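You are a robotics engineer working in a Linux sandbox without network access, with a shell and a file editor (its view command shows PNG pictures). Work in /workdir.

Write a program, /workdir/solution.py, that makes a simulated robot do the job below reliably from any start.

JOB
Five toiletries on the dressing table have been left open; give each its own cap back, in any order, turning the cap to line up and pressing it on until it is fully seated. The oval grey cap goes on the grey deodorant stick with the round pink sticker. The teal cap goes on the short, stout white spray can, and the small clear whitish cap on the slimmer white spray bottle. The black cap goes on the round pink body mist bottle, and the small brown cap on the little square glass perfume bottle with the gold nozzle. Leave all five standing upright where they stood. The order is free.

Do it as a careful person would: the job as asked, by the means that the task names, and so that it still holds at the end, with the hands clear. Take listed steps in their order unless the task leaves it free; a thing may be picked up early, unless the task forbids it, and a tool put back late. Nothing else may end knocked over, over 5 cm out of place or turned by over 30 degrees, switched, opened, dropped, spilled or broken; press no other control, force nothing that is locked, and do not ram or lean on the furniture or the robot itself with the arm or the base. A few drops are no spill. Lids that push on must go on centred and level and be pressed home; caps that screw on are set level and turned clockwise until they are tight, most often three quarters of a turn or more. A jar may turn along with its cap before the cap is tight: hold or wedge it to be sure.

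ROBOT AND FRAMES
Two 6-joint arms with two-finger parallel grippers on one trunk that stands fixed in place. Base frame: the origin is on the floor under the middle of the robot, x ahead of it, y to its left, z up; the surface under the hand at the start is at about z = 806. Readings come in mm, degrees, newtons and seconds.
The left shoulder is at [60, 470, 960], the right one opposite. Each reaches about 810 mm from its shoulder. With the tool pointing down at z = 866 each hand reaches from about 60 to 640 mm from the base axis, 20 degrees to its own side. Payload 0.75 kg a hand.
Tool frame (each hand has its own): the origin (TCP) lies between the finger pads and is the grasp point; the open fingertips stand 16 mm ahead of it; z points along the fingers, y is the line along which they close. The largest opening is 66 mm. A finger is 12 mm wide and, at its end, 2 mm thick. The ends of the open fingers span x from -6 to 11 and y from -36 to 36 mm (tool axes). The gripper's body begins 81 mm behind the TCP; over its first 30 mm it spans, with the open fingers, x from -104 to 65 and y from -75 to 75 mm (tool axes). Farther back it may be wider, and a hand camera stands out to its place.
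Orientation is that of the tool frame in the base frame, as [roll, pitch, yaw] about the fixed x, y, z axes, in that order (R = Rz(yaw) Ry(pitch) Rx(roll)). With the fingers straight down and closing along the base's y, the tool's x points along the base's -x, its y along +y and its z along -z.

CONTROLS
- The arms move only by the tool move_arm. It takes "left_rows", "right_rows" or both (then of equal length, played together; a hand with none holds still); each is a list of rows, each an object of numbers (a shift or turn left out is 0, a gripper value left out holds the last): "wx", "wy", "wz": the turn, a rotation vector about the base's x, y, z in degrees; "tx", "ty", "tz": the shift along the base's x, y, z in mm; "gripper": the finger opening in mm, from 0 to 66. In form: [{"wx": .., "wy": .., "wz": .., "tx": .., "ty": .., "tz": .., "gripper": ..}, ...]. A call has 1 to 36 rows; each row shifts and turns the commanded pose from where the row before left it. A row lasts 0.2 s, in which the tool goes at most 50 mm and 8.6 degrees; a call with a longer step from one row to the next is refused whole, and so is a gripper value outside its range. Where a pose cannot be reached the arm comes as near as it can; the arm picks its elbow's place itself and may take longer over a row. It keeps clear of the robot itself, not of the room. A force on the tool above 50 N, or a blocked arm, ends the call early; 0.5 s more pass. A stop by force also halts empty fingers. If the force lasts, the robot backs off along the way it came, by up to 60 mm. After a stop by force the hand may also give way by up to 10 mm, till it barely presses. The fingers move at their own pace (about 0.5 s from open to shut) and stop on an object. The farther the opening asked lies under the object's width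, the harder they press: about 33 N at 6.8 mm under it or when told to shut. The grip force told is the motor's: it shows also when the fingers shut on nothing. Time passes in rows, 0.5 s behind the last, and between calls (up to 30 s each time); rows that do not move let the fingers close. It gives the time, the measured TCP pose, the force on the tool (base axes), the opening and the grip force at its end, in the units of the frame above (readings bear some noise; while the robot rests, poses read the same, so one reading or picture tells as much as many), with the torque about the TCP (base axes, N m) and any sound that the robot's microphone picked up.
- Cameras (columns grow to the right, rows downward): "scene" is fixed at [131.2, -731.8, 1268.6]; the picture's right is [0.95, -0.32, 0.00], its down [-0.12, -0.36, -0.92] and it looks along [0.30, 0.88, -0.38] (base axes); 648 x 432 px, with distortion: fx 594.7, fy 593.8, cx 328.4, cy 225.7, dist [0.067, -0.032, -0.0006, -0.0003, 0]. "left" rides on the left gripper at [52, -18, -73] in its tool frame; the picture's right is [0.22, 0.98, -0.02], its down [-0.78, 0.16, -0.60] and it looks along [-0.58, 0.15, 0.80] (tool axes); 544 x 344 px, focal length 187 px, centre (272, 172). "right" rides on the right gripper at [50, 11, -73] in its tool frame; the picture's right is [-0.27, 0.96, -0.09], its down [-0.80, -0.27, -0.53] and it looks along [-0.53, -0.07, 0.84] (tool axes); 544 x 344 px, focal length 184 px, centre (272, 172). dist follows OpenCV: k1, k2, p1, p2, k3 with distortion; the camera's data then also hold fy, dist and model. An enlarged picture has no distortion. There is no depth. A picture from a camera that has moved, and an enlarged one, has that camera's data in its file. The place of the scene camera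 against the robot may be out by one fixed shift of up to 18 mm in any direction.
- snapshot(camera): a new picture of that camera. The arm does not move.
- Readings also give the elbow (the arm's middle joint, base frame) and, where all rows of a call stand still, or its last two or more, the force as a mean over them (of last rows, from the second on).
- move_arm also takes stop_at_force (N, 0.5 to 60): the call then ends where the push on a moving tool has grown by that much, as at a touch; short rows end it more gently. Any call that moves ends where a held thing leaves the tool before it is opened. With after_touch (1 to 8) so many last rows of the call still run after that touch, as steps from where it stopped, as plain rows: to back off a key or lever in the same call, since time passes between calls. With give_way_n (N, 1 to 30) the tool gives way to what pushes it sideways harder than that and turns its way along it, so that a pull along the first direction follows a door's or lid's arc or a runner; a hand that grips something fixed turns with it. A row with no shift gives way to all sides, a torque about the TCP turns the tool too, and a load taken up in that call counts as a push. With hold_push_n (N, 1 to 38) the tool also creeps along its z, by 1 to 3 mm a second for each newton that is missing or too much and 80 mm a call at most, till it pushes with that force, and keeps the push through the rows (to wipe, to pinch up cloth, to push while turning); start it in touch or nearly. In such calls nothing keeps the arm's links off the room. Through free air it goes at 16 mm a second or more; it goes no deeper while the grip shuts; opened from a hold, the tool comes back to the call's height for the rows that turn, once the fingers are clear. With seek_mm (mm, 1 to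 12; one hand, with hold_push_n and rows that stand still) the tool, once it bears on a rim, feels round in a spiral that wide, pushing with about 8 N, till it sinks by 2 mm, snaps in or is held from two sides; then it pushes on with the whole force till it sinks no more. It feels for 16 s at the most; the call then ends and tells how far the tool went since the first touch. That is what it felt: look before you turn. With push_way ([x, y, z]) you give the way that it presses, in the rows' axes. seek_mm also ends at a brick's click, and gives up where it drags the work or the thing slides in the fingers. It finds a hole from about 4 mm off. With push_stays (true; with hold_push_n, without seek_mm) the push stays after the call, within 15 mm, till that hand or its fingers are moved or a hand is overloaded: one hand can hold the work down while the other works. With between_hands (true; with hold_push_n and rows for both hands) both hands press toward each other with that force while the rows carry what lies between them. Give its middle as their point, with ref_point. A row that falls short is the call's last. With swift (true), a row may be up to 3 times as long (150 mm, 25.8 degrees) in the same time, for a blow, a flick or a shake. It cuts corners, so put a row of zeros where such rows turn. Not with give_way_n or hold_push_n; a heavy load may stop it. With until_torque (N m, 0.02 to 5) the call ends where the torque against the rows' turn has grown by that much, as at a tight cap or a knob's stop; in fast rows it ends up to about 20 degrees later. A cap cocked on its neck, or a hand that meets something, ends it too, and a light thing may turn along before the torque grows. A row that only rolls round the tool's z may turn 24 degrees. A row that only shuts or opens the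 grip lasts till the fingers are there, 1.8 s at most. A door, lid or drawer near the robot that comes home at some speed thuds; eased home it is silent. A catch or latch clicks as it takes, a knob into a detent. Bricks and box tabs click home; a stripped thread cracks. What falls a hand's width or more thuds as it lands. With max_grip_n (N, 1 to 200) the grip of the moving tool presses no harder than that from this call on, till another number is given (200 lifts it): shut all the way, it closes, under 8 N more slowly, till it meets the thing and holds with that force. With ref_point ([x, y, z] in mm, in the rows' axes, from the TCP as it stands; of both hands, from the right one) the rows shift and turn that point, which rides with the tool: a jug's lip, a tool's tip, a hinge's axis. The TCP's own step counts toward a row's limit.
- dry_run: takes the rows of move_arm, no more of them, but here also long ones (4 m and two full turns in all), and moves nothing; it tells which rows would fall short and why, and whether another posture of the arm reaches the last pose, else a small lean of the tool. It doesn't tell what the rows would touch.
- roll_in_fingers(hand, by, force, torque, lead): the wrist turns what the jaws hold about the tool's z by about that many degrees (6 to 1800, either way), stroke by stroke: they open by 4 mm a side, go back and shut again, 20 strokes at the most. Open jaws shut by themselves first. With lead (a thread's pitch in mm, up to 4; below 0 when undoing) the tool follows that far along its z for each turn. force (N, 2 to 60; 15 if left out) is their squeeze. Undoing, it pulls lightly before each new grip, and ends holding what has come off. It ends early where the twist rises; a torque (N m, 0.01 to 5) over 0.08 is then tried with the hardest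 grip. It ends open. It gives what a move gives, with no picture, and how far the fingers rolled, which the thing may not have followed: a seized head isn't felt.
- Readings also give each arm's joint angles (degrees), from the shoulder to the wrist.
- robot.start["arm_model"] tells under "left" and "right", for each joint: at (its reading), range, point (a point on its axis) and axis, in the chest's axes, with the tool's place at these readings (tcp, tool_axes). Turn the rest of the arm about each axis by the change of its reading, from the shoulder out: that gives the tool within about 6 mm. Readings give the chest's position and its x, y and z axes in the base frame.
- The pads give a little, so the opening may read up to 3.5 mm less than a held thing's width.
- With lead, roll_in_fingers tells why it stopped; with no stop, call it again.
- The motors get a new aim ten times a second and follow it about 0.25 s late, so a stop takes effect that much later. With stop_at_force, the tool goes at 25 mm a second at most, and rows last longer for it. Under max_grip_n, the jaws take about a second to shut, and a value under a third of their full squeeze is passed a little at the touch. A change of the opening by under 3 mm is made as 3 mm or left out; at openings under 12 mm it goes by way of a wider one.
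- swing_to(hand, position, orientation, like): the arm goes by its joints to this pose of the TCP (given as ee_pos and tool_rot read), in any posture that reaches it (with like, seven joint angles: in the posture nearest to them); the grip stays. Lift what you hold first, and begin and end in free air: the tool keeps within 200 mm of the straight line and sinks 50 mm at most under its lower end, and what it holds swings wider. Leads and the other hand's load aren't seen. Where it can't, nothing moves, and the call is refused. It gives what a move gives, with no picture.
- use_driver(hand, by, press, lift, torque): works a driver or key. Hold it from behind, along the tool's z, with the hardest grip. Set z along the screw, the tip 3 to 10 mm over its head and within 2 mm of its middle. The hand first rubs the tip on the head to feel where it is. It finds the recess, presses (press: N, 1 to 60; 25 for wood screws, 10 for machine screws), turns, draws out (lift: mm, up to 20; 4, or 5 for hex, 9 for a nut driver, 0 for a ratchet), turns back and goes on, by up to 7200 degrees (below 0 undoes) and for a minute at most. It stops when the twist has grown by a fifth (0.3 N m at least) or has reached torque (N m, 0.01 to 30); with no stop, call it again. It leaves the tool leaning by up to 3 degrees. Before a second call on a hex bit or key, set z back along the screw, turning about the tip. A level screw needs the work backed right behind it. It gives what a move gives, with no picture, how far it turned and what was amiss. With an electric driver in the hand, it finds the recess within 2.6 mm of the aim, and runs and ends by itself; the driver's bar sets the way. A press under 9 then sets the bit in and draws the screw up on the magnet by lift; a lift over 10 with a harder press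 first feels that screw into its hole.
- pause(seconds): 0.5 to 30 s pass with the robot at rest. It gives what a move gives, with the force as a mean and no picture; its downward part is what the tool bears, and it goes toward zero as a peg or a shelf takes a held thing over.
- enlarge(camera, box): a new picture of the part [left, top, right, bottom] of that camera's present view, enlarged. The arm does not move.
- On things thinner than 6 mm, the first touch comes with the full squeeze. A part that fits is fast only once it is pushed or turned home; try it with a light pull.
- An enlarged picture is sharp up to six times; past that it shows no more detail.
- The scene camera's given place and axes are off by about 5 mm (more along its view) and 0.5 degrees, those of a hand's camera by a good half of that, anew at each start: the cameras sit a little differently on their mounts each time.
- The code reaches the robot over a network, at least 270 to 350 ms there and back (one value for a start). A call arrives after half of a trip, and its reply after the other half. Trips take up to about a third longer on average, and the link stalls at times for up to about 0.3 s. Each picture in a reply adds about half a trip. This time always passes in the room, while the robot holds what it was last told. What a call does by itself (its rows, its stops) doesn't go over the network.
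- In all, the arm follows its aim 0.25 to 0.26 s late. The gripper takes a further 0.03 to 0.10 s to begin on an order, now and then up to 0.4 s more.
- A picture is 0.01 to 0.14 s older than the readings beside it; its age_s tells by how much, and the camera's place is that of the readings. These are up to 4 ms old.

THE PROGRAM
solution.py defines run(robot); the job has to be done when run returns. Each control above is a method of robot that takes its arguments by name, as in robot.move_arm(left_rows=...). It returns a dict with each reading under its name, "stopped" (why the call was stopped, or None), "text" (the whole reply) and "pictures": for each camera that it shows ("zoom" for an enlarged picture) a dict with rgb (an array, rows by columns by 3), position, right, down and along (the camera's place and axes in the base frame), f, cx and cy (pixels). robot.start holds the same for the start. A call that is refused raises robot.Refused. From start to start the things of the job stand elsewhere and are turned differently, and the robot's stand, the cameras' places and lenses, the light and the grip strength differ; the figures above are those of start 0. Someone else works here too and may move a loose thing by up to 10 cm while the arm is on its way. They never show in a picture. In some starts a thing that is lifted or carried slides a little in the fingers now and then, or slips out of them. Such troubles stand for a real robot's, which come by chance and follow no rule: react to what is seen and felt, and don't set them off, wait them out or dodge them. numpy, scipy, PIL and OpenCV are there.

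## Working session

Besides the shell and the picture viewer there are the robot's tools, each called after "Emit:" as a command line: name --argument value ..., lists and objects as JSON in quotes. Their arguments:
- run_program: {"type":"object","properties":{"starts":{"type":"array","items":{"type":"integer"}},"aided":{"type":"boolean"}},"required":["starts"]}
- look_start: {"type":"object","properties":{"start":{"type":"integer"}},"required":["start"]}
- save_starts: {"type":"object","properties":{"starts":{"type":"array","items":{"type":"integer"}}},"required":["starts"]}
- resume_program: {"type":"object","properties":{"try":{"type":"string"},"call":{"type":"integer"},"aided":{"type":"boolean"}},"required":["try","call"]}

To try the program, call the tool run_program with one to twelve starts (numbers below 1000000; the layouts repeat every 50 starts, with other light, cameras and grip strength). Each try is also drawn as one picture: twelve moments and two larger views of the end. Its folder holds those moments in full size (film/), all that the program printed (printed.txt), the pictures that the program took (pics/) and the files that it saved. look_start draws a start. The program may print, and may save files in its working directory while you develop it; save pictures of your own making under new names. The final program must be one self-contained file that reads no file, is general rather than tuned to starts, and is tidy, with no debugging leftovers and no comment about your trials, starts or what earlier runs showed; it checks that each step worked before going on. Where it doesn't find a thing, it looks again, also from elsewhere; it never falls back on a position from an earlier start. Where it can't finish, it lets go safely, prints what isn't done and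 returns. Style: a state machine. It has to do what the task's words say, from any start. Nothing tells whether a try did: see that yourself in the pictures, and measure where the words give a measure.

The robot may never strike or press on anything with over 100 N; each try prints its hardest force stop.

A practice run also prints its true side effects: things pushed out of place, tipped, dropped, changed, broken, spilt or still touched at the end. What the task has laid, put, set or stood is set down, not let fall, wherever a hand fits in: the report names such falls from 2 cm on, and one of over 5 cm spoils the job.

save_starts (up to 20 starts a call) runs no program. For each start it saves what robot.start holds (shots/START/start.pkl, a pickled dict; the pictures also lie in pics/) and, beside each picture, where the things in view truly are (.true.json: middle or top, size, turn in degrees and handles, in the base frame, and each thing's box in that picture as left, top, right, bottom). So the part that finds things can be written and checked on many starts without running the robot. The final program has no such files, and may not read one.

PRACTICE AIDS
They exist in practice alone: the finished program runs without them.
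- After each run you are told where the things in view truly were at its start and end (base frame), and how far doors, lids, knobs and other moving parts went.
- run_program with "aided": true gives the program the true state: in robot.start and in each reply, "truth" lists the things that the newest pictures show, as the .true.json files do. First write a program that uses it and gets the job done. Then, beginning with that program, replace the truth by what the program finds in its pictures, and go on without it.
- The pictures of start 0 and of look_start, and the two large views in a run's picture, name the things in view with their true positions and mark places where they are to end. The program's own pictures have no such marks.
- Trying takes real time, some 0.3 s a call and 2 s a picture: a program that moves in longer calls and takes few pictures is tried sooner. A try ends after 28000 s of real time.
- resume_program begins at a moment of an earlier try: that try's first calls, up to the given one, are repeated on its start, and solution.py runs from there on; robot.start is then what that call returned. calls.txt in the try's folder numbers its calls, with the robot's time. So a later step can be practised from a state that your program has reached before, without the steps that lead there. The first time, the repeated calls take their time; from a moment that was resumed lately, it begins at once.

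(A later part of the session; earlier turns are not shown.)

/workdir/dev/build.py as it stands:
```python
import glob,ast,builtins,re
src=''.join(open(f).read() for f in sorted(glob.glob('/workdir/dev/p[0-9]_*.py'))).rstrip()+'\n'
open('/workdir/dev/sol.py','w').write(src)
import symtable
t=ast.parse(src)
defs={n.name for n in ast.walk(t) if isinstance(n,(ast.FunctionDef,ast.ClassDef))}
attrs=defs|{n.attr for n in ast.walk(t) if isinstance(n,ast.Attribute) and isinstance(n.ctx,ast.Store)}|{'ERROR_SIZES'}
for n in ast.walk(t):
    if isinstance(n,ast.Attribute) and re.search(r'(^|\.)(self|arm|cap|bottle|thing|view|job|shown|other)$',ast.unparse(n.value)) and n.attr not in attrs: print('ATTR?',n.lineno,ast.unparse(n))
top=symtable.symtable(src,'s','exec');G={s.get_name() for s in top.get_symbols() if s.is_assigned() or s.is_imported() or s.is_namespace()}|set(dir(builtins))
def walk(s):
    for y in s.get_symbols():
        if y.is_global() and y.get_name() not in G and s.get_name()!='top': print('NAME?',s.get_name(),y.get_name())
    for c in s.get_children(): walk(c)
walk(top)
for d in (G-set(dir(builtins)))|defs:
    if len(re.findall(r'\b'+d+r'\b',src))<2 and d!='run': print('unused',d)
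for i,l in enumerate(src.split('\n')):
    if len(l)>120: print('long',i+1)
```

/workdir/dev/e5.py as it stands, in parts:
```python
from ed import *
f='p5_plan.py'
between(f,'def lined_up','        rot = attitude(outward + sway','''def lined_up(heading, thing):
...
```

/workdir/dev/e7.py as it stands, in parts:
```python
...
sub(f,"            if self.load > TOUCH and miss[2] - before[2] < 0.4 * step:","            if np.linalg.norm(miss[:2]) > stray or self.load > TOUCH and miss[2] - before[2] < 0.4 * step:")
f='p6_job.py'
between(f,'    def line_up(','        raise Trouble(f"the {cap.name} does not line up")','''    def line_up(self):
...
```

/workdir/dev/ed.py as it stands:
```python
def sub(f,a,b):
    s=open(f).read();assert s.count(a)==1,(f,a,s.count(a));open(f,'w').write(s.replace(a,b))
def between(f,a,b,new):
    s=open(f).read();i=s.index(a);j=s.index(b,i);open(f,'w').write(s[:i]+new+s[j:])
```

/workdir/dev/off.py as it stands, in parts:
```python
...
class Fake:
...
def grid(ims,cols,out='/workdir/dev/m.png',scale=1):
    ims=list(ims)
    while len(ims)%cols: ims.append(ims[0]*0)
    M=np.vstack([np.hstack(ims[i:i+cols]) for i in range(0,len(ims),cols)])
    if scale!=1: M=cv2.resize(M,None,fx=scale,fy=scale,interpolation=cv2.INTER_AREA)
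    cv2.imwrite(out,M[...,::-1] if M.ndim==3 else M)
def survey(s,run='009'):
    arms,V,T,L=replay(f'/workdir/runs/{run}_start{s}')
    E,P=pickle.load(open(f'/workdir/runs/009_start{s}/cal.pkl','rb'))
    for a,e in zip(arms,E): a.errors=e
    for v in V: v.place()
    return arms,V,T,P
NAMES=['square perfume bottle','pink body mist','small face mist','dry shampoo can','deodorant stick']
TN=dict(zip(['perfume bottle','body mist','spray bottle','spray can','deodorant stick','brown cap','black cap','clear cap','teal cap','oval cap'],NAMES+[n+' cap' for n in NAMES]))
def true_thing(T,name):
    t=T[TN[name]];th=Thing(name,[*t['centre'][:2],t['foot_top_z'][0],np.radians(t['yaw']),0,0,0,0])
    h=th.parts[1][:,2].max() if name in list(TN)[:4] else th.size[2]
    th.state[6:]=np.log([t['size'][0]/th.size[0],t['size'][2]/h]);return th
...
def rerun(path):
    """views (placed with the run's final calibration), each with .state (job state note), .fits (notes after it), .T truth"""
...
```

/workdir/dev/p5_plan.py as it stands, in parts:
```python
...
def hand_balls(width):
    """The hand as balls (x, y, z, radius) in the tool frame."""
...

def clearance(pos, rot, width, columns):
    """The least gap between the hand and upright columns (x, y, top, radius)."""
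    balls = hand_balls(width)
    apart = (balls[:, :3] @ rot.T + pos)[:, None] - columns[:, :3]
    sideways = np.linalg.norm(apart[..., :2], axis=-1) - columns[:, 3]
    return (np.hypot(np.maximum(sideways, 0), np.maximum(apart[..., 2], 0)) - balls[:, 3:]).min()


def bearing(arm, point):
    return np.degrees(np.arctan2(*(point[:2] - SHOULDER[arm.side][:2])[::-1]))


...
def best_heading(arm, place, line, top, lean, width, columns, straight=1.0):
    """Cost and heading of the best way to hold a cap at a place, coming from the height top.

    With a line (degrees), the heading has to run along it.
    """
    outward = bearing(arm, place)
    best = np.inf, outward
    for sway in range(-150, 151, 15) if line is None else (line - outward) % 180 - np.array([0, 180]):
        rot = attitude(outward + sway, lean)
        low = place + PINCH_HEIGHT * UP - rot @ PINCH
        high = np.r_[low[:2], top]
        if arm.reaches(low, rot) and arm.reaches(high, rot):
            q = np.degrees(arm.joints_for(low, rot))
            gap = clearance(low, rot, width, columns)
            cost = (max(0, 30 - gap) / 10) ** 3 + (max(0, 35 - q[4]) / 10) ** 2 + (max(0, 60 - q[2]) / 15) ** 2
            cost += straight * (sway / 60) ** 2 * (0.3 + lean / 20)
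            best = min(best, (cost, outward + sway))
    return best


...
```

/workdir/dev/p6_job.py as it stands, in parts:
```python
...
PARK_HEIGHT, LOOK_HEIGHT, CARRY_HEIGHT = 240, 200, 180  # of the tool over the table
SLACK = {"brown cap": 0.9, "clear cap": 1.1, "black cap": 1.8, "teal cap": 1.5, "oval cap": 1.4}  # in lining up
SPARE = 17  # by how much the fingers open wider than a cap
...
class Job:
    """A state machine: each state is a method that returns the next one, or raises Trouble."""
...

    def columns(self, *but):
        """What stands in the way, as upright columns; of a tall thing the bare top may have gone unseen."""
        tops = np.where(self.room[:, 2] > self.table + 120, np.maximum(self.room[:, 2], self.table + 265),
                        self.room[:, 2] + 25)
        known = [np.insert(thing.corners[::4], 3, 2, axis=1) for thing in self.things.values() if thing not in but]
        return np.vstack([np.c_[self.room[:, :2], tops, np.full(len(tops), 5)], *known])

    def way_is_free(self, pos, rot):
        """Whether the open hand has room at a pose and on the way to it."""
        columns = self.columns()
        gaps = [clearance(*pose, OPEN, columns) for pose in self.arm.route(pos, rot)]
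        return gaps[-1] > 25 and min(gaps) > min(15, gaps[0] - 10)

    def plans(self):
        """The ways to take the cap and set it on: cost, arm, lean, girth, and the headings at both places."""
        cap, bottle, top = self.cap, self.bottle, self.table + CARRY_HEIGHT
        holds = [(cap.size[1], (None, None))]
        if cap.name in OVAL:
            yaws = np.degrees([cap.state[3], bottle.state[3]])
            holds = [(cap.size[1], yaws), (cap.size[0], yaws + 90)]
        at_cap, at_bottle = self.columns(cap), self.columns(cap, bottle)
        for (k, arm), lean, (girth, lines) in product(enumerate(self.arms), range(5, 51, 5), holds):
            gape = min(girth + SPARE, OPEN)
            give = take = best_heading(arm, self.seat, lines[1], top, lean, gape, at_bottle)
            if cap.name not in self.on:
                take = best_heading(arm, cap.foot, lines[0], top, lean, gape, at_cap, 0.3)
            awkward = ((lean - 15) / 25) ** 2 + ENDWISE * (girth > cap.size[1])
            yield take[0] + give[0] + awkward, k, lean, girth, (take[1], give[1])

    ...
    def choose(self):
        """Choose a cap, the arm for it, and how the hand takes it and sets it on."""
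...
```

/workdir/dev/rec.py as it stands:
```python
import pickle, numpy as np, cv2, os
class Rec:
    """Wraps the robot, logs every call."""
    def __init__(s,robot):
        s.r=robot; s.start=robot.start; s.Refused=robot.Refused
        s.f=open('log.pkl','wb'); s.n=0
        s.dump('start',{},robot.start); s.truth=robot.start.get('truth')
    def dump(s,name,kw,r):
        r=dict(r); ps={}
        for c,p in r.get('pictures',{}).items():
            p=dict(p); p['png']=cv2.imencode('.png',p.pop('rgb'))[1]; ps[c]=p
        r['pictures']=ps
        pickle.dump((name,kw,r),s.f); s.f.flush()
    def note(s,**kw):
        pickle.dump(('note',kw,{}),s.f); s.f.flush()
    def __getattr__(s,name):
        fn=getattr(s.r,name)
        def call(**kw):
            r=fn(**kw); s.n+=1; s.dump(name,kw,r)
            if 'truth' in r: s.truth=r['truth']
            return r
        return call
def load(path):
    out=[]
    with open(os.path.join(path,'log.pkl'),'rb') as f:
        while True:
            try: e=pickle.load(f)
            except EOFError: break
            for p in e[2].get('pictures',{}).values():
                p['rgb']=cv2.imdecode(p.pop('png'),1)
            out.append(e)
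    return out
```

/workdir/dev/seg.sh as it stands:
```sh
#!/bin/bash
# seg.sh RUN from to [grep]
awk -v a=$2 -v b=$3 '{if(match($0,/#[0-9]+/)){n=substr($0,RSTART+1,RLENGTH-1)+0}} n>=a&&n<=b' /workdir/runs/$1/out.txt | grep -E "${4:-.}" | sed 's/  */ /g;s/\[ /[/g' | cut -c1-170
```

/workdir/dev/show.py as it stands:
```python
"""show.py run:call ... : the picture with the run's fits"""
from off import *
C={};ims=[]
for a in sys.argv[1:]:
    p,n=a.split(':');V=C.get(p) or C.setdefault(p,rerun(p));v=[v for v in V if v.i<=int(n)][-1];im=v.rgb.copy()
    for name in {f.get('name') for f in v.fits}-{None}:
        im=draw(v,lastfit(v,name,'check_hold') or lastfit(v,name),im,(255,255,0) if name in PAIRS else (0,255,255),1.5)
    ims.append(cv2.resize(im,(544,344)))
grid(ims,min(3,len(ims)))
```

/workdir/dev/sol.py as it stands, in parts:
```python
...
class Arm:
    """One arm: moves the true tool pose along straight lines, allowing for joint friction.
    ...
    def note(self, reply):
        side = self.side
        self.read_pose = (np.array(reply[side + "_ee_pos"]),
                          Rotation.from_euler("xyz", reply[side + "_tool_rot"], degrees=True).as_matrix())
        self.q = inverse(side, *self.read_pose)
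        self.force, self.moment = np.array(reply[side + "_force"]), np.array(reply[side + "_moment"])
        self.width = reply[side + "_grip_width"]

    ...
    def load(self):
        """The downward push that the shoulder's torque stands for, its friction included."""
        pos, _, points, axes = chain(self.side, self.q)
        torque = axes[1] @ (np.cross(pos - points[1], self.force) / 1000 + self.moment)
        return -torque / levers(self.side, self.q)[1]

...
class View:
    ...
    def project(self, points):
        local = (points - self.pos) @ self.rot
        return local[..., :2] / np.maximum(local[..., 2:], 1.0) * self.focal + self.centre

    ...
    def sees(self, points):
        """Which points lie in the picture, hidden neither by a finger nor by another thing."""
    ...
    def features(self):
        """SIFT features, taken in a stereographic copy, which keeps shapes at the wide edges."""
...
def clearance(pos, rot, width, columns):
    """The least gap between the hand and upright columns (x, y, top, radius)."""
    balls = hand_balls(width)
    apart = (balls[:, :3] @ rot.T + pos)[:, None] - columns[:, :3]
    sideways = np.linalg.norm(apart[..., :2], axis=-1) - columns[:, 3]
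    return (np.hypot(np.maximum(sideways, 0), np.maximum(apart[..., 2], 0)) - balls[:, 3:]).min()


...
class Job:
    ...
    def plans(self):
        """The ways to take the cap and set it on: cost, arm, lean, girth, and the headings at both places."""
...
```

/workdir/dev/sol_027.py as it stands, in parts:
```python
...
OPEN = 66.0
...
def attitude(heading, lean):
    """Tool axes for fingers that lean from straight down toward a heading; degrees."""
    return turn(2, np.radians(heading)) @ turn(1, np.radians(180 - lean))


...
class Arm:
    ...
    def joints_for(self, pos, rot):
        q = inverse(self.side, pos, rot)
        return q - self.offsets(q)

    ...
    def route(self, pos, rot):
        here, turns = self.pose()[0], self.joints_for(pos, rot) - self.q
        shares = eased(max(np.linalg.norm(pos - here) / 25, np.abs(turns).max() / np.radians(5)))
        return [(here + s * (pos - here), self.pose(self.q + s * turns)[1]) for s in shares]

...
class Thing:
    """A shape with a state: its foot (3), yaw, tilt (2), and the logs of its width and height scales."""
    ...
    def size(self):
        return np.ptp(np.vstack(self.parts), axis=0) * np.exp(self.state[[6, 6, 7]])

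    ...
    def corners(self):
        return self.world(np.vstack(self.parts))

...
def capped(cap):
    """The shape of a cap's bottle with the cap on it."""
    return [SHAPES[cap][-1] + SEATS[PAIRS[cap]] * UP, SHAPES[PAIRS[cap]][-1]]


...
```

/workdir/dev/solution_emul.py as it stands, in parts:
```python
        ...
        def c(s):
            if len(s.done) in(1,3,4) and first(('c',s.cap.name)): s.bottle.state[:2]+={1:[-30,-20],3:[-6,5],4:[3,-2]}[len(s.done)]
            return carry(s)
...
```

```bash
cd /workdir/dev; ./seg.sh 027_start7004 255 280 | grep -v "catch spot\|catch check" | cut -c1-125; ./seg.sh 027_start7004 455 468| cut -c1-125; cat > tru.py <<'E'
"""tru.py run from to name.. : truth along the calls"""
from off import *
L=load('/workdir/runs/'+sys.argv[1]);n=-1;last={}
for name,kw,r in L:
    if name=='note': continue
    n+=1
    if int(sys.argv[2])<=n<=int(sys.argv[3]):
        for t in r.get('truth',[]):
            if any(t['name']==TN[[k for k in TN if k.replace(' ','_').startswith(a)][0]] for a in sys.argv[4:]):
                s=(t['centre'],t['tilt'],t['foot_top_z'])
                if last.get(t['name'])!=s: print(n,t['name'],*s,t['size'])
                last[t['name']]=s
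E
python3 tru.py 027_start7004 255 700 teal spray_can;echo; python3 tru.py 027_start14 440 1000 teal spray_can;  ./seg.sh 027_start14 448 468 | grep -v "catch spot\|catch check" | cut -c1-125; python3 show.py 027_start7004:270 027_start7004:278 027_start7004:463 027_start14:450 027_start14:468
```

```text
 #256 check_hold teal cap n1 0.74 d[0.02 -0.11 0.04] ang[-29.61 -0.01 1.5 ] sc[-5.01 -5.88]
 #256 spot spray can n4 0.76 d[-0.16 0.11 0.46] ang[0. 0.04 0.16] sc[-5.06 -5.84]
#256 LINE_UP cpu80 teal cap left 5 [-5.41 -34.99] [-35.21 30.14 76.64 -0.27 68.73 1.98] [3.77 0.26 24.62] 32.1
 #258 check_hold teal cap n1 0.77 d[0.04 0.01 0.06] ang[-29.57 0.19 0.12] sc[-5.01 -5.88]
 #258 spot spray can n5 0.77 d[-0.05 0. 0.01] ang[0. 0.05 0.18] sc[-5.05 -5.82]
 #260 check_hold teal cap n1 0.75 d[-0.07 0.11 -0.08] ang[-30.03 -0.1 -0.23] sc[-5.01 -5.88]
 #260 spot spray can n6 0.77 d[-0.05 -0.05 0.03] ang[0. 0.06 0.19] sc[-5.04 -5.82]
 #261 nudge e[-1.1 0.28 9.27] L4.3
 #262 nudge e[-1.21 0.49 7.58] L5.1
 #263 nudge e[-1.75 0.23 5.18] L3.5
 #264 nudge e[-1.01 -0.08 2.98] L3.7
 #265 nudge e[-0.67 -0.3 2.68] L4.2
 #266 nudge e[-0.17 -0.79 -0.02] L3.6
 #267 check_hold teal cap n1 0.57 d[-0.12 0.02 -0.11] ang[-30.21 -0.11 -0.27] sc[-5.01 -5.88]
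 #267 spot spray can n7 0.78 d[0.11 -0. -0.11] ang[0. 0.05 0.21] sc[-5.05 -5.83]
 #268 nudge e[-0.39 -0.82 7.34] L5.2
 #269 nudge e[-0.8 -0.61 4.54] L5.6
 #270 nudge e[-0.4 -0.6 2.54] L5.3
 #271 nudge e[0.3 -0.19 0.95] L4.5
#271 SET_ON cpu80 teal cap left 5 [-5.41 -34.99] [-35.48 34.16 81.88 0.75 58.03 2.11] [4.25 0.16 25.14] 32.1
 #272 nudge e[1.18 -0.61 16.32] L6.6
 #273 nudge e[2.37 -1.42 15.4 ] L9.3
 #274 nudge e[3.22 -2.21 14.69] L14.5
 #275 release moved [0.2 -0.1 -0. ]
 RESTED teal cap 15.7 off [3.22 -2.21] width 49.1
 #277 catch set_on teal cap 0.26 d[0.1 0.35 0.01] [-0. 0.]
Trouble: the teal cap has not settled on its bottle.
#277 RECOVER cpu80 teal cap left 5 [-5.41 -34.99] [-35.49 31.94 77.91 0.51 64.13 2.07] 49.1
#279 SCAN cpu80 teal cap left 5 [-5.41 -34.99] [-14.1 -24.09 128.76 1.11 73.8 1.1 ] 66.0
#455 INSPECT cpu113 teal cap left 15 [-34.93 -34.93] [-12.59 -22.38 130.05 -0.14 71.63 2.85] 66.0
#455 MEASURE cpu113 teal cap left 15 [-34.93 -34.93] [-12.59 -22.38 130.05 -0.14 71.63 2.85] 66.0
 #457 catch spot spray can 0.72 d[-0.44 -0.15 -0.52] [-0. -0.]
 #457 spot spray can n1 0.71 d[0.65 -0.94 -1.43] ang[-0. -0.01 0.01] sc[-5.35 -4.83]
 #459 catch spot spray can 0.71 d[0.62 1.05 0.3 ] [-0. 0.]
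 #459 spot spray can n2 0.72 d[-1.11 0.27 0.93] ang[0. -0.08 0.05] sc[-4.81 -5.81]
 #461 catch spot spray can 0.76 d[0.25 0.2 0.11] [0. 0.]
 #461 spot spray can n3 0.73 d[-0.33 -0.14 0.35] ang[0. 0.05 0.11] sc[-5. -6.06]
 #463 catch spot teal cap 0.19 d[-1.04 2.32 -1.47] [-1. -2.]
 #465 catch spot teal cap 0.36 d[0.13 -0.75 0.43] [2. -1.]
Trouble: the teal cap is not where it was.
#465 RECOVER cpu113 teal cap left 15 [-34.93 -34.93] [-58.11 -9.91 139.09 46.51 32.24 -74.09] 66.0
#467 SCAN cpu113 teal cap left 15 [-34.93 -34.93] [-13.63 -23.09 130.62 0.19 71.37 1.11] 66.0
255 dry shampoo can [474.0, 179.0, 767.0] 0 [726.0, 809.0] [32.0, 32.0, 83.0]
255 dry shampoo can cap [471.0, 180.0, 896.0] 1 [878.0, 913.0] [33.0, 33.0, 34.0]
257 dry shampoo can cap [474.0, 180.0, 874.0] 0 [857.0, 892.0] [33.0, 33.0, 34.0]
259 dry shampoo can cap [473.0, 180.0, 855.0] 1 [838.0, 872.0] [33.0, 33.0, 34.0]
261 dry shampoo can cap [472.0, 179.0, 852.0] 0 [835.0, 870.0] [33.0, 33.0, 34.0]
262 dry shampoo can cap [472.0, 180.0, 851.0] 0 [833.0, 868.0] [33.0, 33.0, 34.0]
263 dry shampoo can cap [472.0, 179.0, 848.0] 0 [831.0, 865.0] [33.0, 33.0, 34.0]
264 dry shampoo can cap [472.0, 179.0, 846.0] 0 [829.0, 863.0] [33.0, 33.0, 34.0]
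265 dry shampoo can cap [473.0, 179.0, 846.0] 0 [828.0, 863.0] [33.0, 33.0, 34.0]
266 dry shampoo can cap [473.0, 178.0, 843.0] 0 [826.0, 860.0] [33.0, 33.0, 34.0]
267 dry shampoo can cap [473.0, 178.0, 842.0] 0 [825.0, 860.0] [33.0, 33.0, 34.0]
269 dry shampoo can cap [473.0, 179.0, 840.0] 1 [822.0, 857.0] [33.0, 33.0, 34.0]
270 dry shampoo can cap [473.0, 178.0, 838.0] 0 [821.0, 855.0] [33.0, 33.0, 34.0]
271 dry shampoo can cap [474.0, 179.0, 836.0] 0 [819.0, 853.0] [33.0, 33.0, 34.0]
272 dry shampoo can cap [475.0, 178.0, 836.0] 1 [818.0, 853.0] [33.0, 33.0, 34.0]
273 dry shampoo can cap [476.0, 178.0, 835.0] 1 [817.0, 852.0] [33.0, 33.0, 34.0]
274 dry shampoo can cap [477.0, 177.0, 834.0] 2 [816.0, 852.0] [33.0, 33.0, 34.0]
275 dry shampoo can [473.0, 179.0, 767.0] 0 [726.0, 809.0] [32.0, 32.0, 83.0]
275 dry shampoo can cap [484.0, 173.0, 823.0] 40 [795.0, 850.0] [33.0, 33.0, 34.0]

440 dry shampoo can [451.0, 8.0, 743.0] 0 [703.0, 784.0] [31.0, 31.0, 81.0]
440 dry shampoo can cap [451.0, 8.0, 823.0] 1 [806.0, 841.0] [31.0, 31.0, 33.0]
441 dry shampoo can cap [451.0, 8.0, 823.0] 1 [806.0, 840.0] [31.0, 31.0, 33.0]
442 dry shampoo can cap [451.0, 9.0, 820.0] 1 [803.0, 837.0] [31.0, 31.0, 33.0]
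443 dry shampoo can cap [450.0, 9.0, 820.0] 1 [803.0, 837.0] [31.0, 31.0, 33.0]
445 dry shampoo can cap [451.0, 8.0, 820.0] 1 [803.0, 837.0] [31.0, 31.0, 33.0]
446 dry shampoo can cap [451.0, 8.0, 819.0] 1 [801.0, 836.0] [31.0, 31.0, 33.0]
447 dry shampoo can cap [450.0, 9.0, 816.0] 1 [798.0, 833.0] [31.0, 31.0, 33.0]
448 dry shampoo can cap [450.0, 8.0, 816.0] 1 [798.0, 833.0] [31.0, 31.0, 33.0]
449 dry shampoo can cap [451.0, 8.0, 815.0] 2 [797.0, 832.0] [31.0, 31.0, 33.0]
450 dry shampoo can cap [451.0, 8.0, 814.0] 2 [797.0, 832.0] [31.0, 31.0, 33.0]
451 dry shampoo can cap [450.0, 8.0, 812.0] 2 [795.0, 829.0] [31.0, 31.0, 33.0]
452 dry shampoo can cap [450.0, 9.0, 812.0] 2 [794.0, 829.0] [31.0, 31.0, 33.0]
453 dry shampoo can cap [451.0, 8.0, 812.0] 2 [794.0, 829.0] [31.0, 31.0, 33.0]
454 dry shampoo can cap [451.0, 8.0, 811.0] 2 [793.0, 828.0] [31.0, 31.0, 33.0]
455 dry shampoo can cap [450.0, 9.0, 807.0] 2 [790.0, 825.0] [31.0, 31.0, 33.0]
456 dry shampoo can cap [450.0, 9.0, 806.0] 2 [788.0, 823.0] [31.0, 31.0, 33.0]
457 dry shampoo can cap [450.0, 9.0, 804.0] 2 [787.0, 822.0] [31.0, 31.0, 33.0]
458 dry shampoo can cap [450.0, 9.0, 803.0] 2 [786.0, 821.0] [31.0, 31.0, 33.0]
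459 dry shampoo can cap [450.0, 9.0, 800.0] 2 [782.0, 817.0] [31.0, 31.0, 33.0]
460 dry shampoo can cap [450.0, 9.0, 798.0] 2 [781.0, 816.0] [31.0, 31.0, 33.0]
461 dry shampoo can cap [450.0, 8.0, 797.0] 2 [779.0, 814.0] [31.0, 31.0, 33.0]
462 dry shampoo can cap [450.0, 8.0, 795.0] 2 [777.0, 812.0] [31.0, 31.0, 33.0]
464 dry shampoo can cap [451.0, 8.0, 794.0] 2 [777.0, 812.0] [31.0, 31.0, 33.0]
465 dry shampoo can [454.0, 8.0, 743.0] 0 [703.0, 784.0] [31.0, 31.0, 81.0]
465 dry shampoo can cap [431.0, -27.0, 718.0] 88 [697.0, 739.0] [31.0, 31.0, 33.0]
 #448 nudge e[0.1 -0.33 6.17] L3.3
 #449 nudge e[0.25 -0.7 5.28] L6.1
 #450 nudge e[0.51 -0.97 4.88] L6.6
 #451 nudge e[0.11 -0.37 2.58] L5.9
 #452 nudge e[0.12 -0.27 2.18] L3.4
#452 SET_ON cpu195 teal cap left 15 [-92.73 -49.5 ] [-49.48 49.93 58.89 -0.02 55.58 -0.64] [9.3 -0.23 24.63] 30.6
 #453 nudge e[0.76 -1.01 17.61] L4.6
 #454 nudge e[0.86 -1.21 16.61] L3.9
 #455 nudge e[0.16 -0.42 13. ] L6.1
 #456 nudge e[-0.34 0.08 11.5 ] L6.8
 #457 nudge e[-0.57 0.11 9.89] L3.5
 #458 nudge e[0.1 -0.25 8.9 ] L5.0
 #459 nudge e[-0.39 0.44 5.19] L3.7
 #460 nudge e[-0.39 0.14 4.09] L2.9
 #461 nudge e[0.17 -0.43 2.4 ] L4.2
 #462 nudge e[0.38 -0.53 0.7 ] L5.0
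 #463 nudge e[0.38 -0.53 0.6 ] L4.7
 #464 nudge e[0.33 -0.6 -0.29] L9.5
 #465 TRUTH dry shampoo can [451.0, 8.0, 743.0]->[454.0, 8.0, 743.0] tilt 0
 #465 release moved [0.1 -0.1 -0.19]
 RESTED teal cap 0.7 off [0.33 -0.6 ] width 47.6
 #467 catch set_on teal cap 0.22 d[1.5 -0.02 0.09] [0. -0.]
Trouble: the teal cap has not settled on its bottle.
#467 RECOVER cpu195 teal cap left 15 [-92.73 -49.5 ] [-49.55 48.37 57.21 0.21 58.63 -0.73] 47.6
```

View /workdir/dev/m.png

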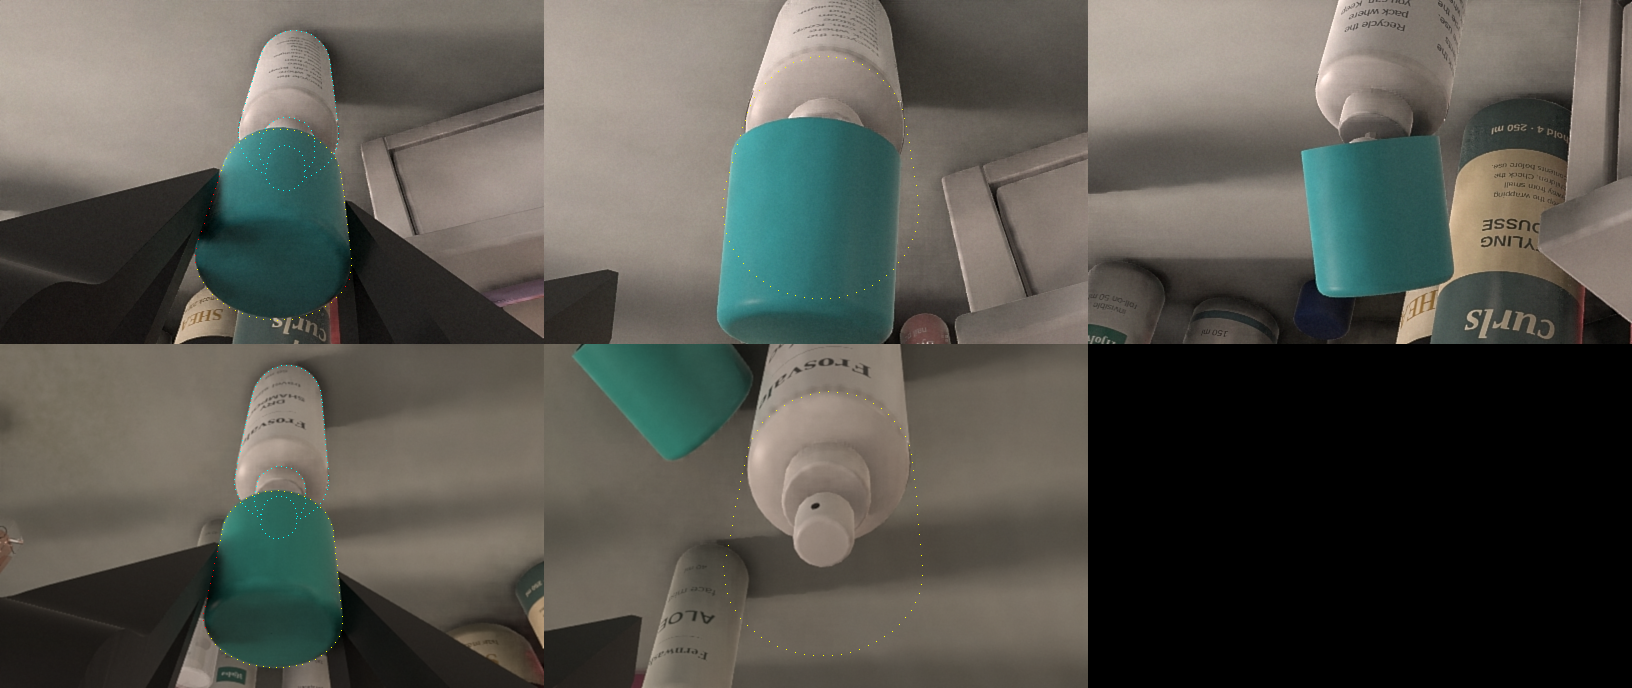

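```bash
cd /workdir/dev; cat > clr.py <<'E'
"""true clearance of the hand to other things (truth as cylinders)"""
from off import *
def stream(p):
    F=open(p+'/log.pkl','rb')
    while True:
        try: yield pickle.load(F)
        except Exception: return
if __name__=='__main__':
  for p in sorted(sum((glob.glob(f'/workdir/runs/{a}*') for a in sys.argv[2:]),[])):
    T={};E=[];n=-1;st=None
    for name,kw,r in stream(p):
        if name=='note':
            if 'errors' in kw: st=kw
            continue
        n+=1
        for t in r.get('truth',[]): T.setdefault(t['name'],t)
        if name=='start':
            for q in r['pictures'].values(): q['rgb']=cv2.imdecode(q['png'],1)
            A={s:Arm(Fake(r),s) for s in('left','right')}
        if name=='move_arm':
            s='left' if 'left_rows' in kw else 'right';A[s].note(r);E.append((n,s,A[s].q,A[s].width,st['state'],st['cap']))
    for a,e in zip(A.values(),st['errors']): a.errors=e
    N=[k for k in T if 'foot_top_z' in T[k] and not any(k.startswith(b) for b in NAMES) and max(T[k]['size'][:2])<90]
    C=np.array([[*T[k]['centre'][:2],T[k]['foot_top_z'][1],min(T[k]['size'][:2])/2] for k in N]);W={}
    for n,s,q,w,state,cap in E:
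        pose=A[s].pose(q);g=clearance(*pose,w,C)
        if g<float(sys.argv[1]) and g<W.get(cap,(99,))[0]: W[cap]=(round(g),n,state,N[np.argmin([clearance(*pose,w,c[None]) for c in C])],round(np.degrees(np.arccos(-pose[1][2,2]))))
    if W: print(p[14:],W)
E
python3 clr.py 30 023 024 026 027; python3 - <<'E'
import sys; sys.path.insert(0,'/workdir/dev')
from clr import *
n=-1
for name,kw,r in stream('/workdir/runs/027_start14'):
    if name!='note':
        n+=1
        if n in(465,): print(kw,r['text'][:700])
T={}
for name,kw,r in stream('/workdir/runs/027_start7004'):
    for t in r.get('truth',[]): T.setdefault(t['name'],t)
    if 'errors' in kw and kw['state']=='measure' and kw['cap']=='teal cap':
        R=kw['room'];print(len(R),(R[np.linalg.norm(R[:,:2]-[564,142],axis=1)<45]-[0,0,kw['table']]).round().astype(int).tolist());z=kw['table'];break
print([(k[:22],*map(int,t['centre'][:2]),int(t['foot_top_z'][1]-z)) for k,t in T.items() if 'foot_top_z' in t and t['foot_top_z'][1]-z>150 and t['centre'][0]<640])
E
```

```text
023_start15 {'oval cap': (16, 135, 'press', 'round perfume bottle cap', 5)}
023_start17 {'teal cap': (6, 194, 'set_on', 'round perfume bottle cap', 9)}
023_start18 {'teal cap': (9, 238, 'set_on', 'round perfume bottle cap', 14)}
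023_start21 {'black cap': (29, 276, 'press', 'setting spray cap', 15)}
024_start1018 {'teal cap': (13, 195, 'set_on', 'lilac liner brush', 24)}
024_start1023 {'black cap': (27, 196, 'set_on', 'setting spray cap', 25), 'clear cap': (5, 262, 'set_on', 'green mousse can', 15)}
024_start1024 {'oval cap': (20, 121, 'set_on', 'green mousse can', 6), 'clear cap': (13, 216, 'press', 'green mousse can', 25)}
024_start1026 {'teal cap': (30, 293, 'set_on', 'green mousse can', 5)}
024_start1030 {'oval cap': (29, 134, 'press', 'round perfume bottle cap', 5), 'brown cap': (16, 207, 'set_on', 'setting spray cap', 35), 'teal cap': (24, 483, 'set_on', 'green mousse can cap', 5)}
024_start1031 {'teal cap': (22, 202, 'set_on', 'round perfume bottle cap', 17)}
026_start1026 {'teal cap': (28, 318, 'set_on', 'green mousse can', 5)}
026_start17 {'teal cap': (3, 1038, 'set_on', 'round perfume bottle cap', 5)}
026_start5025 {'teal cap': (19, 206, 'set_on', 'round perfume bottle cap', 23)}
027_start14 {'black cap': (26, 227, 'set_on', 'roll-on cap', 26)}
027_start7004 {'teal cap': (-3, 275, 'set_on', 'green mousse can cap', 7)}
027_start7005 {'oval cap': (-2, 142, 'press', 'green mousse can', 10)}
027_start8007 {'oval cap': (26, 124, 'set_on', 'drop-shaped perfume bottle cap', 5)}
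027_start9013 {'oval cap': (13, 126, 'set_on', 'green mousse can', 4), 'teal cap': (28, 199, 'set_on', 'green mousse can cap', 9)}
{'left_rows': [{'tz': 0.02, 'gripper': 47.28115347198987}, {'tz': 0.02, 'gripper': 47.28115347198987}, {'tz': 0.02, 'gripper': 47.28115347198987}, {'tz': 0.02, 'gripper': 47.28115347198987}]} clock: 899.8
left_ee_pos: [453.6, 9.4, 800.5]
left_tool_rot: [-179.8, 16.2, 131.2]
left_force: [3.8, -4.7, 0.0]
left_mean force: [4.18, -4.8, 0.94]
left_moment: [0.25, 0.19, 0.0]
left_grip_width: 47.6
left_grip_force: 0.1
left_joint angles: [49.5, 51.2, 0.0, 60.1, 0.0, 52.6, 0.6]
left_elbow: [235.9, 263.9, 1102.0]
right_ee_pos: [268.6, -322.6, 945.4]
right_tool_rot: [-179.1, -1.3, -142.9]
right_force: [5.3, 2.7, -0.6]
right_mean force: [6.21, 3.32, -0.79]
right_moment: [0.1, -0.03, -0.04]
right_grip_width: 66.0
right_grip_force: 0.2
right_joint angles: [36.0, -14.0, 0.0, 127.6, -1.0, 67.7, -0.7]
right_elbow: [47.9, -479.0, 1265.0]
left joints allow a turn about the tool's z of: [170.0, -170.
238 [[548, 142, 62], [557, 124, 64], [545, 131, 18], [555, 130, 67], [539, 140, 22], [540, 151, 87], [553, 137, 43], [550, 137, 40], [549, 146, 74], [566, 126, 61], [562, 126, 46], [570, 127, 50], [554, 131, 44], [567, 126, 61], [576, 122, 30], [561, 120, 26]]
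[('green mousse can cap', 564, 142, 222), ('round perfume bottle c', 575, 264, 211), ('green mousse can', 564, 142, 191), ('round perfume bottle', 575, 264, 190), ('drop-shaped perfume bo', 596, 323, 198), ('travel atomiser cap', 586, 373, 183), ('setting spray cap', 551, -243, 221), ('setting spray', 551, -243, 188), ('cotton pad jar lid', 469, -481, 165), ('tall perfume bottle ca', 616, 378, 240), ('red-capped perfume bot', 623, 214, 186), ('drop-shaped perfume bo', 596, 323, 172), ('eyeshadow brush', 617, -292, 263), ('blusher brush', 605, -348, 234), ('lip brush', 626, -302, 231), ('travel atomiser', 586, 373, 163), ('peach perfume bottle', 615, 270, 181)]
```

```bash
cd /workdir/dev; cat > mkplans.py <<'E'
from clr import *
D={}
for p in sorted(glob.glob('/workdir/runs/02[1-9]_*')+glob.glob('/workdir/runs/03*')):
    T={};st=None
    if not os.path.exists(p+'/log.pkl'): continue
    for name,kw,r in stream(p):
        if name=='start':
            r['pictures'].pop('scene')
            for q in r['pictures'].values(): q['rgb']=np.zeros((344,544,1),np.uint8);q.pop('png')
            start=r
        for t in r.get('truth',[]): T.setdefault(t['name'],t)
        if 'errors' in kw and kw['state']=='choose': st=kw;break
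    if T and st and len(st['things'])==10: D[p[14:]]=start,T,st
pickle.dump(D,open('/workdir/runs/plans.pkl','wb'));print(len(D))
E
python3 mkplans.py; cat > t31.py <<'E'
from off import *
D=pickle.load(open('/workdir/runs/plans.pkl','rb'));S={}
for k,(start,T,st) in D.items():
    R,z=st['room'],st['table']
    for n,t in T.items():
        if 'foot_top_z' in t and t['foot_top_z'][1]-z>125 and max(t['size'][:2])<90 and not any(n.startswith(b) for b in NAMES):
            d=np.linalg.norm(R[:,:2]-t['centre'][:2],axis=1)
            S.setdefault(n,[]).append((*t['centre'][:2],t['foot_top_z'][1]-z,t['size'][0]/2,np.min(d[R[:,2]>z+45],initial=999),np.min(d[R[:,2]>z+120],initial=999)))
for n,a in S.items():
    a=np.array(a)
    if np.median(a[:,0])<640: print(n[:26].ljust(26),np.median(a[:,:4],0).round(),np.percentile(a[:,4],[50,90,100]).round(),np.percentile(a[:,5],[50,90,100]).round())
E
python3 t31.py
```

```text
48
round perfume bottle cap   [620. 254. 228.  14.] [ 16.  27. 107.] [101. 129. 341.]
setting spray cap          [ 622. -266.  245.   21.] [19. 22. 26.] [19. 24. 27.]
mascara cap                [ 547. -368.  136.   10.] [36. 66. 88.] [106. 121. 132.]
setting spray              [ 622. -266.  208.   22.] [19. 22. 26.] [19. 24. 27.]
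round perfume bottle       [619. 260. 204.  36.] [ 17.  27. 107.] [ 98. 126. 341.]
drop-shaped perfume bottle [633. 315. 207.  14.] [ 33.  48. 167.] [ 53. 191. 399.]
travel atomiser cap        [620. 348. 189.   8.] [  4.  61. 211.] [ 79. 242. 403.]
green mousse can cap       [617. 131. 231.  16.] [12. 17. 25.] [ 20. 193. 226.]
powder jar lid             [ 630. -217.  137.   34.] [31. 58. 67.] [52. 65. 70.]
powder jar                 [ 620. -262.  129.   32.] [32. 58. 58.] [50. 58. 70.]
travel atomiser            [617. 338. 173.   8.] [ 4. 51. 91.] [  7. 250. 455.]
green mousse can           [617. 131. 199.  23.] [12. 18. 25.] [ 21. 194. 226.]
drop-shaped perfume bottle [617. 322. 183.  24.] [40. 51. 77.] [ 51. 191. 399.]
white deodorant can        [ 626. -136.  170.   24.] [11. 17. 19.] [13. 19. 19.]
peach perfume bottle       [615. 272. 188.  28.] [41. 47. 48.] [ 64. 224. 307.]
cotton pad jar lid         [ 556. -467.  167.   37.] [ 54.  71. 250.] [233. 257. 290.]
red-capped perfume bottle  [636. 244. 186.   9.] [59. 93. 94.] [132. 248. 253.]
powder brush               [ 633. -375.  266.   25.] [76. 76. 76.] [76. 76. 76.]
lip balm lid               [615. 275. 131.  11.] [46. 48. 49.] [181. 257. 275.]
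blusher brush              [ 624. -340.  236.   16.] [28. 35. 37.] [127. 131. 132.]
tall perfume bottle        [606. 376. 229.  22.] [24. 29. 30.] [ 30. 333. 409.]
long sectioning clip       [ 543. -405.  127.   12.] [3. 5. 5.] [168. 171. 172.]
lip balm pot               [618. 317. 130.  10.] [43. 43. 43.] [87. 87. 87.]
lip brush                  [ 634. -346.  242.    3.] [78. 80. 81.] [ 97. 111. 114.]
```

```bash
cd /workdir/dev; cat > t32.py <<'E'
"""planner vs truth on all logged layouts: t32.py module [setting]"""
import importlib,sys,pickle,numpy as np
sys.path.insert(0,'/workdir/dev')
from off import Fake,NAMES
import sol_027 as old
S=importlib.import_module(sys.argv[1]);exec(''.join(sys.argv[2:]),vars(S))
from multiprocessing import Pool
D=pickle.load(open('/workdir/runs/plans.pkl','rb'))
def one(k):
    start,T,st=D[k];j=S.Job(Fake(start));j.table,j.room=st['table'],st['room'];j.park=lambda a:None
    for a,e in zip(j.arms,st['errors']): a.errors=e
    j.things={n:S.Thing(n,s) for n,s in st['things'].items()};o=[]
    N=[k for k in T if 'foot_top_z' in T[k] and not any(k.startswith(b) for b in NAMES) and max(T[k]['size'][:2])<90]
    C=np.array([[*T[k]['centre'][:2],T[k]['foot_top_z'][1],min(T[k]['size'][:2])/2] for k in N])
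    for _ in range(5):
        try: j.choose()
        except S.Trouble: continue
        own=lambda *but:np.vstack([np.insert(t.corners[::4],3,2,axis=1) for t in j.things.values() if t not in but]);g=[];q=[]
        for place,h,but in((j.cap.foot,j.headings[0],[j.cap]),(j.seat,j.headings[1],[j.cap,j.bottle])):
            rot=S.attitude(h,j.lean);pos=place+19*S.UP-rot@S.PINCH;g+=[old.clearance(pos,rot,j.gape,c) for c in(C,own(*but))];q.append(np.degrees(j.arm.joints_for(pos,rot)))
        o.append((k,j.cap.name,j.lean,round(j.headings[1]-S.bearing(j.arm,j.seat)),*map(round,g),round(q[0][4]),round(q[1][4]),round(q[1][2]),int(j.girth>j.cap.size[1])))
        j.done.add(j.cap.name);j.bottle.parts=S.capped(j.cap.name);del j.things[j.cap.name]
    return o
R=sum(Pool(2).map(one,D),[]);A=np.array([r[2:] for r in R])
for n,c in zip('lean |sway| capC capOwn botC botOwn q5cap q5bot q3'.split(),A.T): print(n,np.percentile(abs(c) if 'sw' in n else c,[0,2,10,50,90,100]).round().astype(int).tolist(),end='; ')
print('endwise',A[:,-1].sum(),len(R))
for r in R:
    if min(r[4:8])<10 or abs(r[3])>75: print(*r,end=' | ')
print()
E
python3 - <<'E'
from ed import *
between('p5_plan.py','def clearance(','def bearing','''def crowding(pos, rot, width, columns):
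    """The cost of how near the hand comes to upright columns (x, y, top, radius, weight)."""
    balls = hand_balls(width)
    apart = (balls[:, :3] @ rot.T + pos)[:, None] - columns[:, :3]
    sideways = np.linalg.norm(apart[..., :2], axis=-1) - columns[:, 3]
    gaps = np.hypot(np.maximum(sideways, 0), np.maximum(apart[..., 2], 0)) - balls[:, 3:]
    return np.linalg.norm(np.max(columns[:, 4] * np.clip(3 - gaps / 10, 0, 4) ** 3, 1))


''')
sub('p5_plan.py','''            gap = clearance(low, rot, width, columns)
            cost = (max(0, 30 - gap) / 10) ** 3 + (max''','''            cost = crowding(low, rot, width, columns) + (max''')
f='p6_job.py'
between(f,'    def columns(self','    def plans(self)','''    def columns(self, *but):
        """What stands in the way; what is not low may be tall, with a bare top that has gone unseen."""
        columns = [(*corner, 2, 1) for thing in self.things.values() if thing not in but for corner in thing.corners[::4]]
        for x, y, z in self.room:
            columns.append((x, y, z + 25, 5, 1))
            if z > self.table + 45:
                columns.append((x, y, self.table + TALLEST, 12, 1 if z > self.table + 120 else MAYBE))
        return np.array(columns)

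    def way_is_free(self, pos, rot):
        """Whether the open hand has room at a pose and on the way to it."""
        columns = self.columns()
        costs = [crowding(*pose, OPEN, columns) for pose in self.arm.route(pos, rot)]
        return costs[-1] < 1 and max(costs) < costs[0] + 3

''')
sub(f,"SLACK = {","TALLEST = 255  # of the other things on the table\nMAYBE = 0.15\nSLACK = {")
E
python3 build.py; python3 t32.py sol_027; python3 t32.py sol;python3 t32.py sol MAYBE=0.06
```

```text
long 908
lean [5, 5, 5, 15, 25, 45]; |sway| [0, 0, 0, 0, 45, 78]; capC [114, 129, 140, 161, 193, 253]; capOwn [15, 20, 25, 32, 60, 107]; botC [-3, 7, 31, 76, 150, 207]; botOwn [13, 24, 32, 75, 130, 293]; q5cap [19, 25, 33, 36, 50, 71]; q5bot [22, 30, 37, 53, 64, 82]; q3 [48, 51, 57, 84, 119, 145]; endwise 10 238
021_start5 oval cap 10 -55 191 45 -3 68 32 79 48 0 | 023_start17 teal cap 10 0 155 62 7 86 34 40 95 0 | 024_start1018 teal cap 25 -45 182 49 9 109 35 59 72 0 | 024_start1023 clear cap 15 0 166 41 7 50 35 56 76 0 | 024_start1026 oval cap 5 -78 142 56 56 117 31 54 96 0 | 024_start1032 oval cap 15 77 200 58 39 67 29 82 48 0 | 026_start1026 oval cap 5 -78 142 56 57 117 31 54 96 0 | 026_start17 teal cap 10 0 154 62 7 86 34 41 95 0 | 027_start7004 teal cap 15 0 153 28 0 55 30 41 93 0 | 027_start7005 oval cap 10 -56 191 44 -3 68 32 80 48 0 | 
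lean [5, 5, 5, 15, 40, 50]; |sway| [0, 0, 0, 11, 45, 123]; capC [114, 122, 140, 168, 209, 257]; capOwn [15, 20, 25, 31, 61, 140]; botC [7, 31, 41, 83, 150, 207]; botOwn [13, 20, 29, 72, 130, 293]; q5cap [19, 23, 32, 37, 53, 87]; q5bot [14, 26, 31, 48, 62, 79]; q3 [50, 54, 57, 90, 120, 145]; endwise 14 238
023_start17 teal cap 10 0 155 62 7 86 34 40 95 0 | 023_start6 oval cap 5 -123 163 34 72 47 38 71 76 0 | 024_start1026 oval cap 25 -78 141 40 56 131 29 55 99 0 | 024_start1032 oval cap 30 77 164 25 53 41 87 79 53 0 | 026_start1026 oval cap 25 -78 141 40 55 131 29 55 99 0 | 026_start17 teal cap 10 0 154 62 7 86 34 41 95 0 | 
lean [5, 5, 5, 15, 40, 45]; |sway| [0, 0, 0, 0, 45, 123]; capC [114, 126, 140, 166, 204, 254]; capOwn [15, 20, 25, 31, 61, 140]; botC [7, 29, 38, 83, 150, 207]; botOwn [13, 20, 28, 72, 130, 293]; q5cap [19, 23, 32, 36, 51, 71]; q5bot [22, 29, 32, 48, 62, 80]; q3 [50, 54, 57, 90, 119, 145]; endwise 13 238
023_start17 teal cap 10 0 155 62 7 86 34 40 95 0 | 023_start6 oval cap 5 -123 163 34 72 47 38 71 76 0 | 024_start1026 oval cap 25 -78 141 40 56 131 29 55 99 0 | 024_start1032 oval cap 20 77 205 60 47 58 23 80 50 0 | 026_start1026 oval cap 25 -78 141 40 55 131 29 55 99 0 | 026_start17 teal cap 10 0 154 62 7 86 34 41 95 0 | 
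```

```bash
cd /workdir/dev; cat > t33.py <<'E'
from off import *
V=rerun('023_start17');D=pickle.load(open('/workdir/runs/plans.pkl','rb'));_,T,st=D['023_start17'];R=st['room'];z=st['table']
V=[v for v in V if v.kind=='snapshot'][:36];p=np.array([619,347,z+130.]);ims=[]
print([(k,v.project(p).round().tolist()) for k,v in enumerate(V) if v.sees(p[None])[0]])
for v in [v for v in V if v.sees(p[None])[0]][:12:2]:
    im=v.rgb.copy()
    for u in v.features[0]: im[int(u[1]),int(u[0])]=(0,255,255)
    for u,r in zip(v.project(R),R): cv2.circle(im,tuple(map(int,u)),2,(255,0,0) if r[2]>z+45 else (0,0,255),-1)
    cv2.circle(im,tuple(map(int,v.project(p))),12,(255,255,0),1);ims.append(im)
grid(ims,3)
E
python3 t33.py
```

```text
[(0, [252.0, 204.0]), (2, [269.0, 216.0]), (3, [433.0, 188.0]), (5, [448.0, 177.0]), (6, [290.0, 215.0]), (8, [292.0, 171.0]), (9, [414.0, 190.0]), (17, [339.0, 237.0]), (20, [526.0, 198.0]), (24, [320.0, 307.0]), (26, [241.0, 279.0]), (27, [343.0, 291.0]), (28, [258.0, 325.0]), (29, [306.0, 329.0]), (30, [363.0, 319.0])]
```

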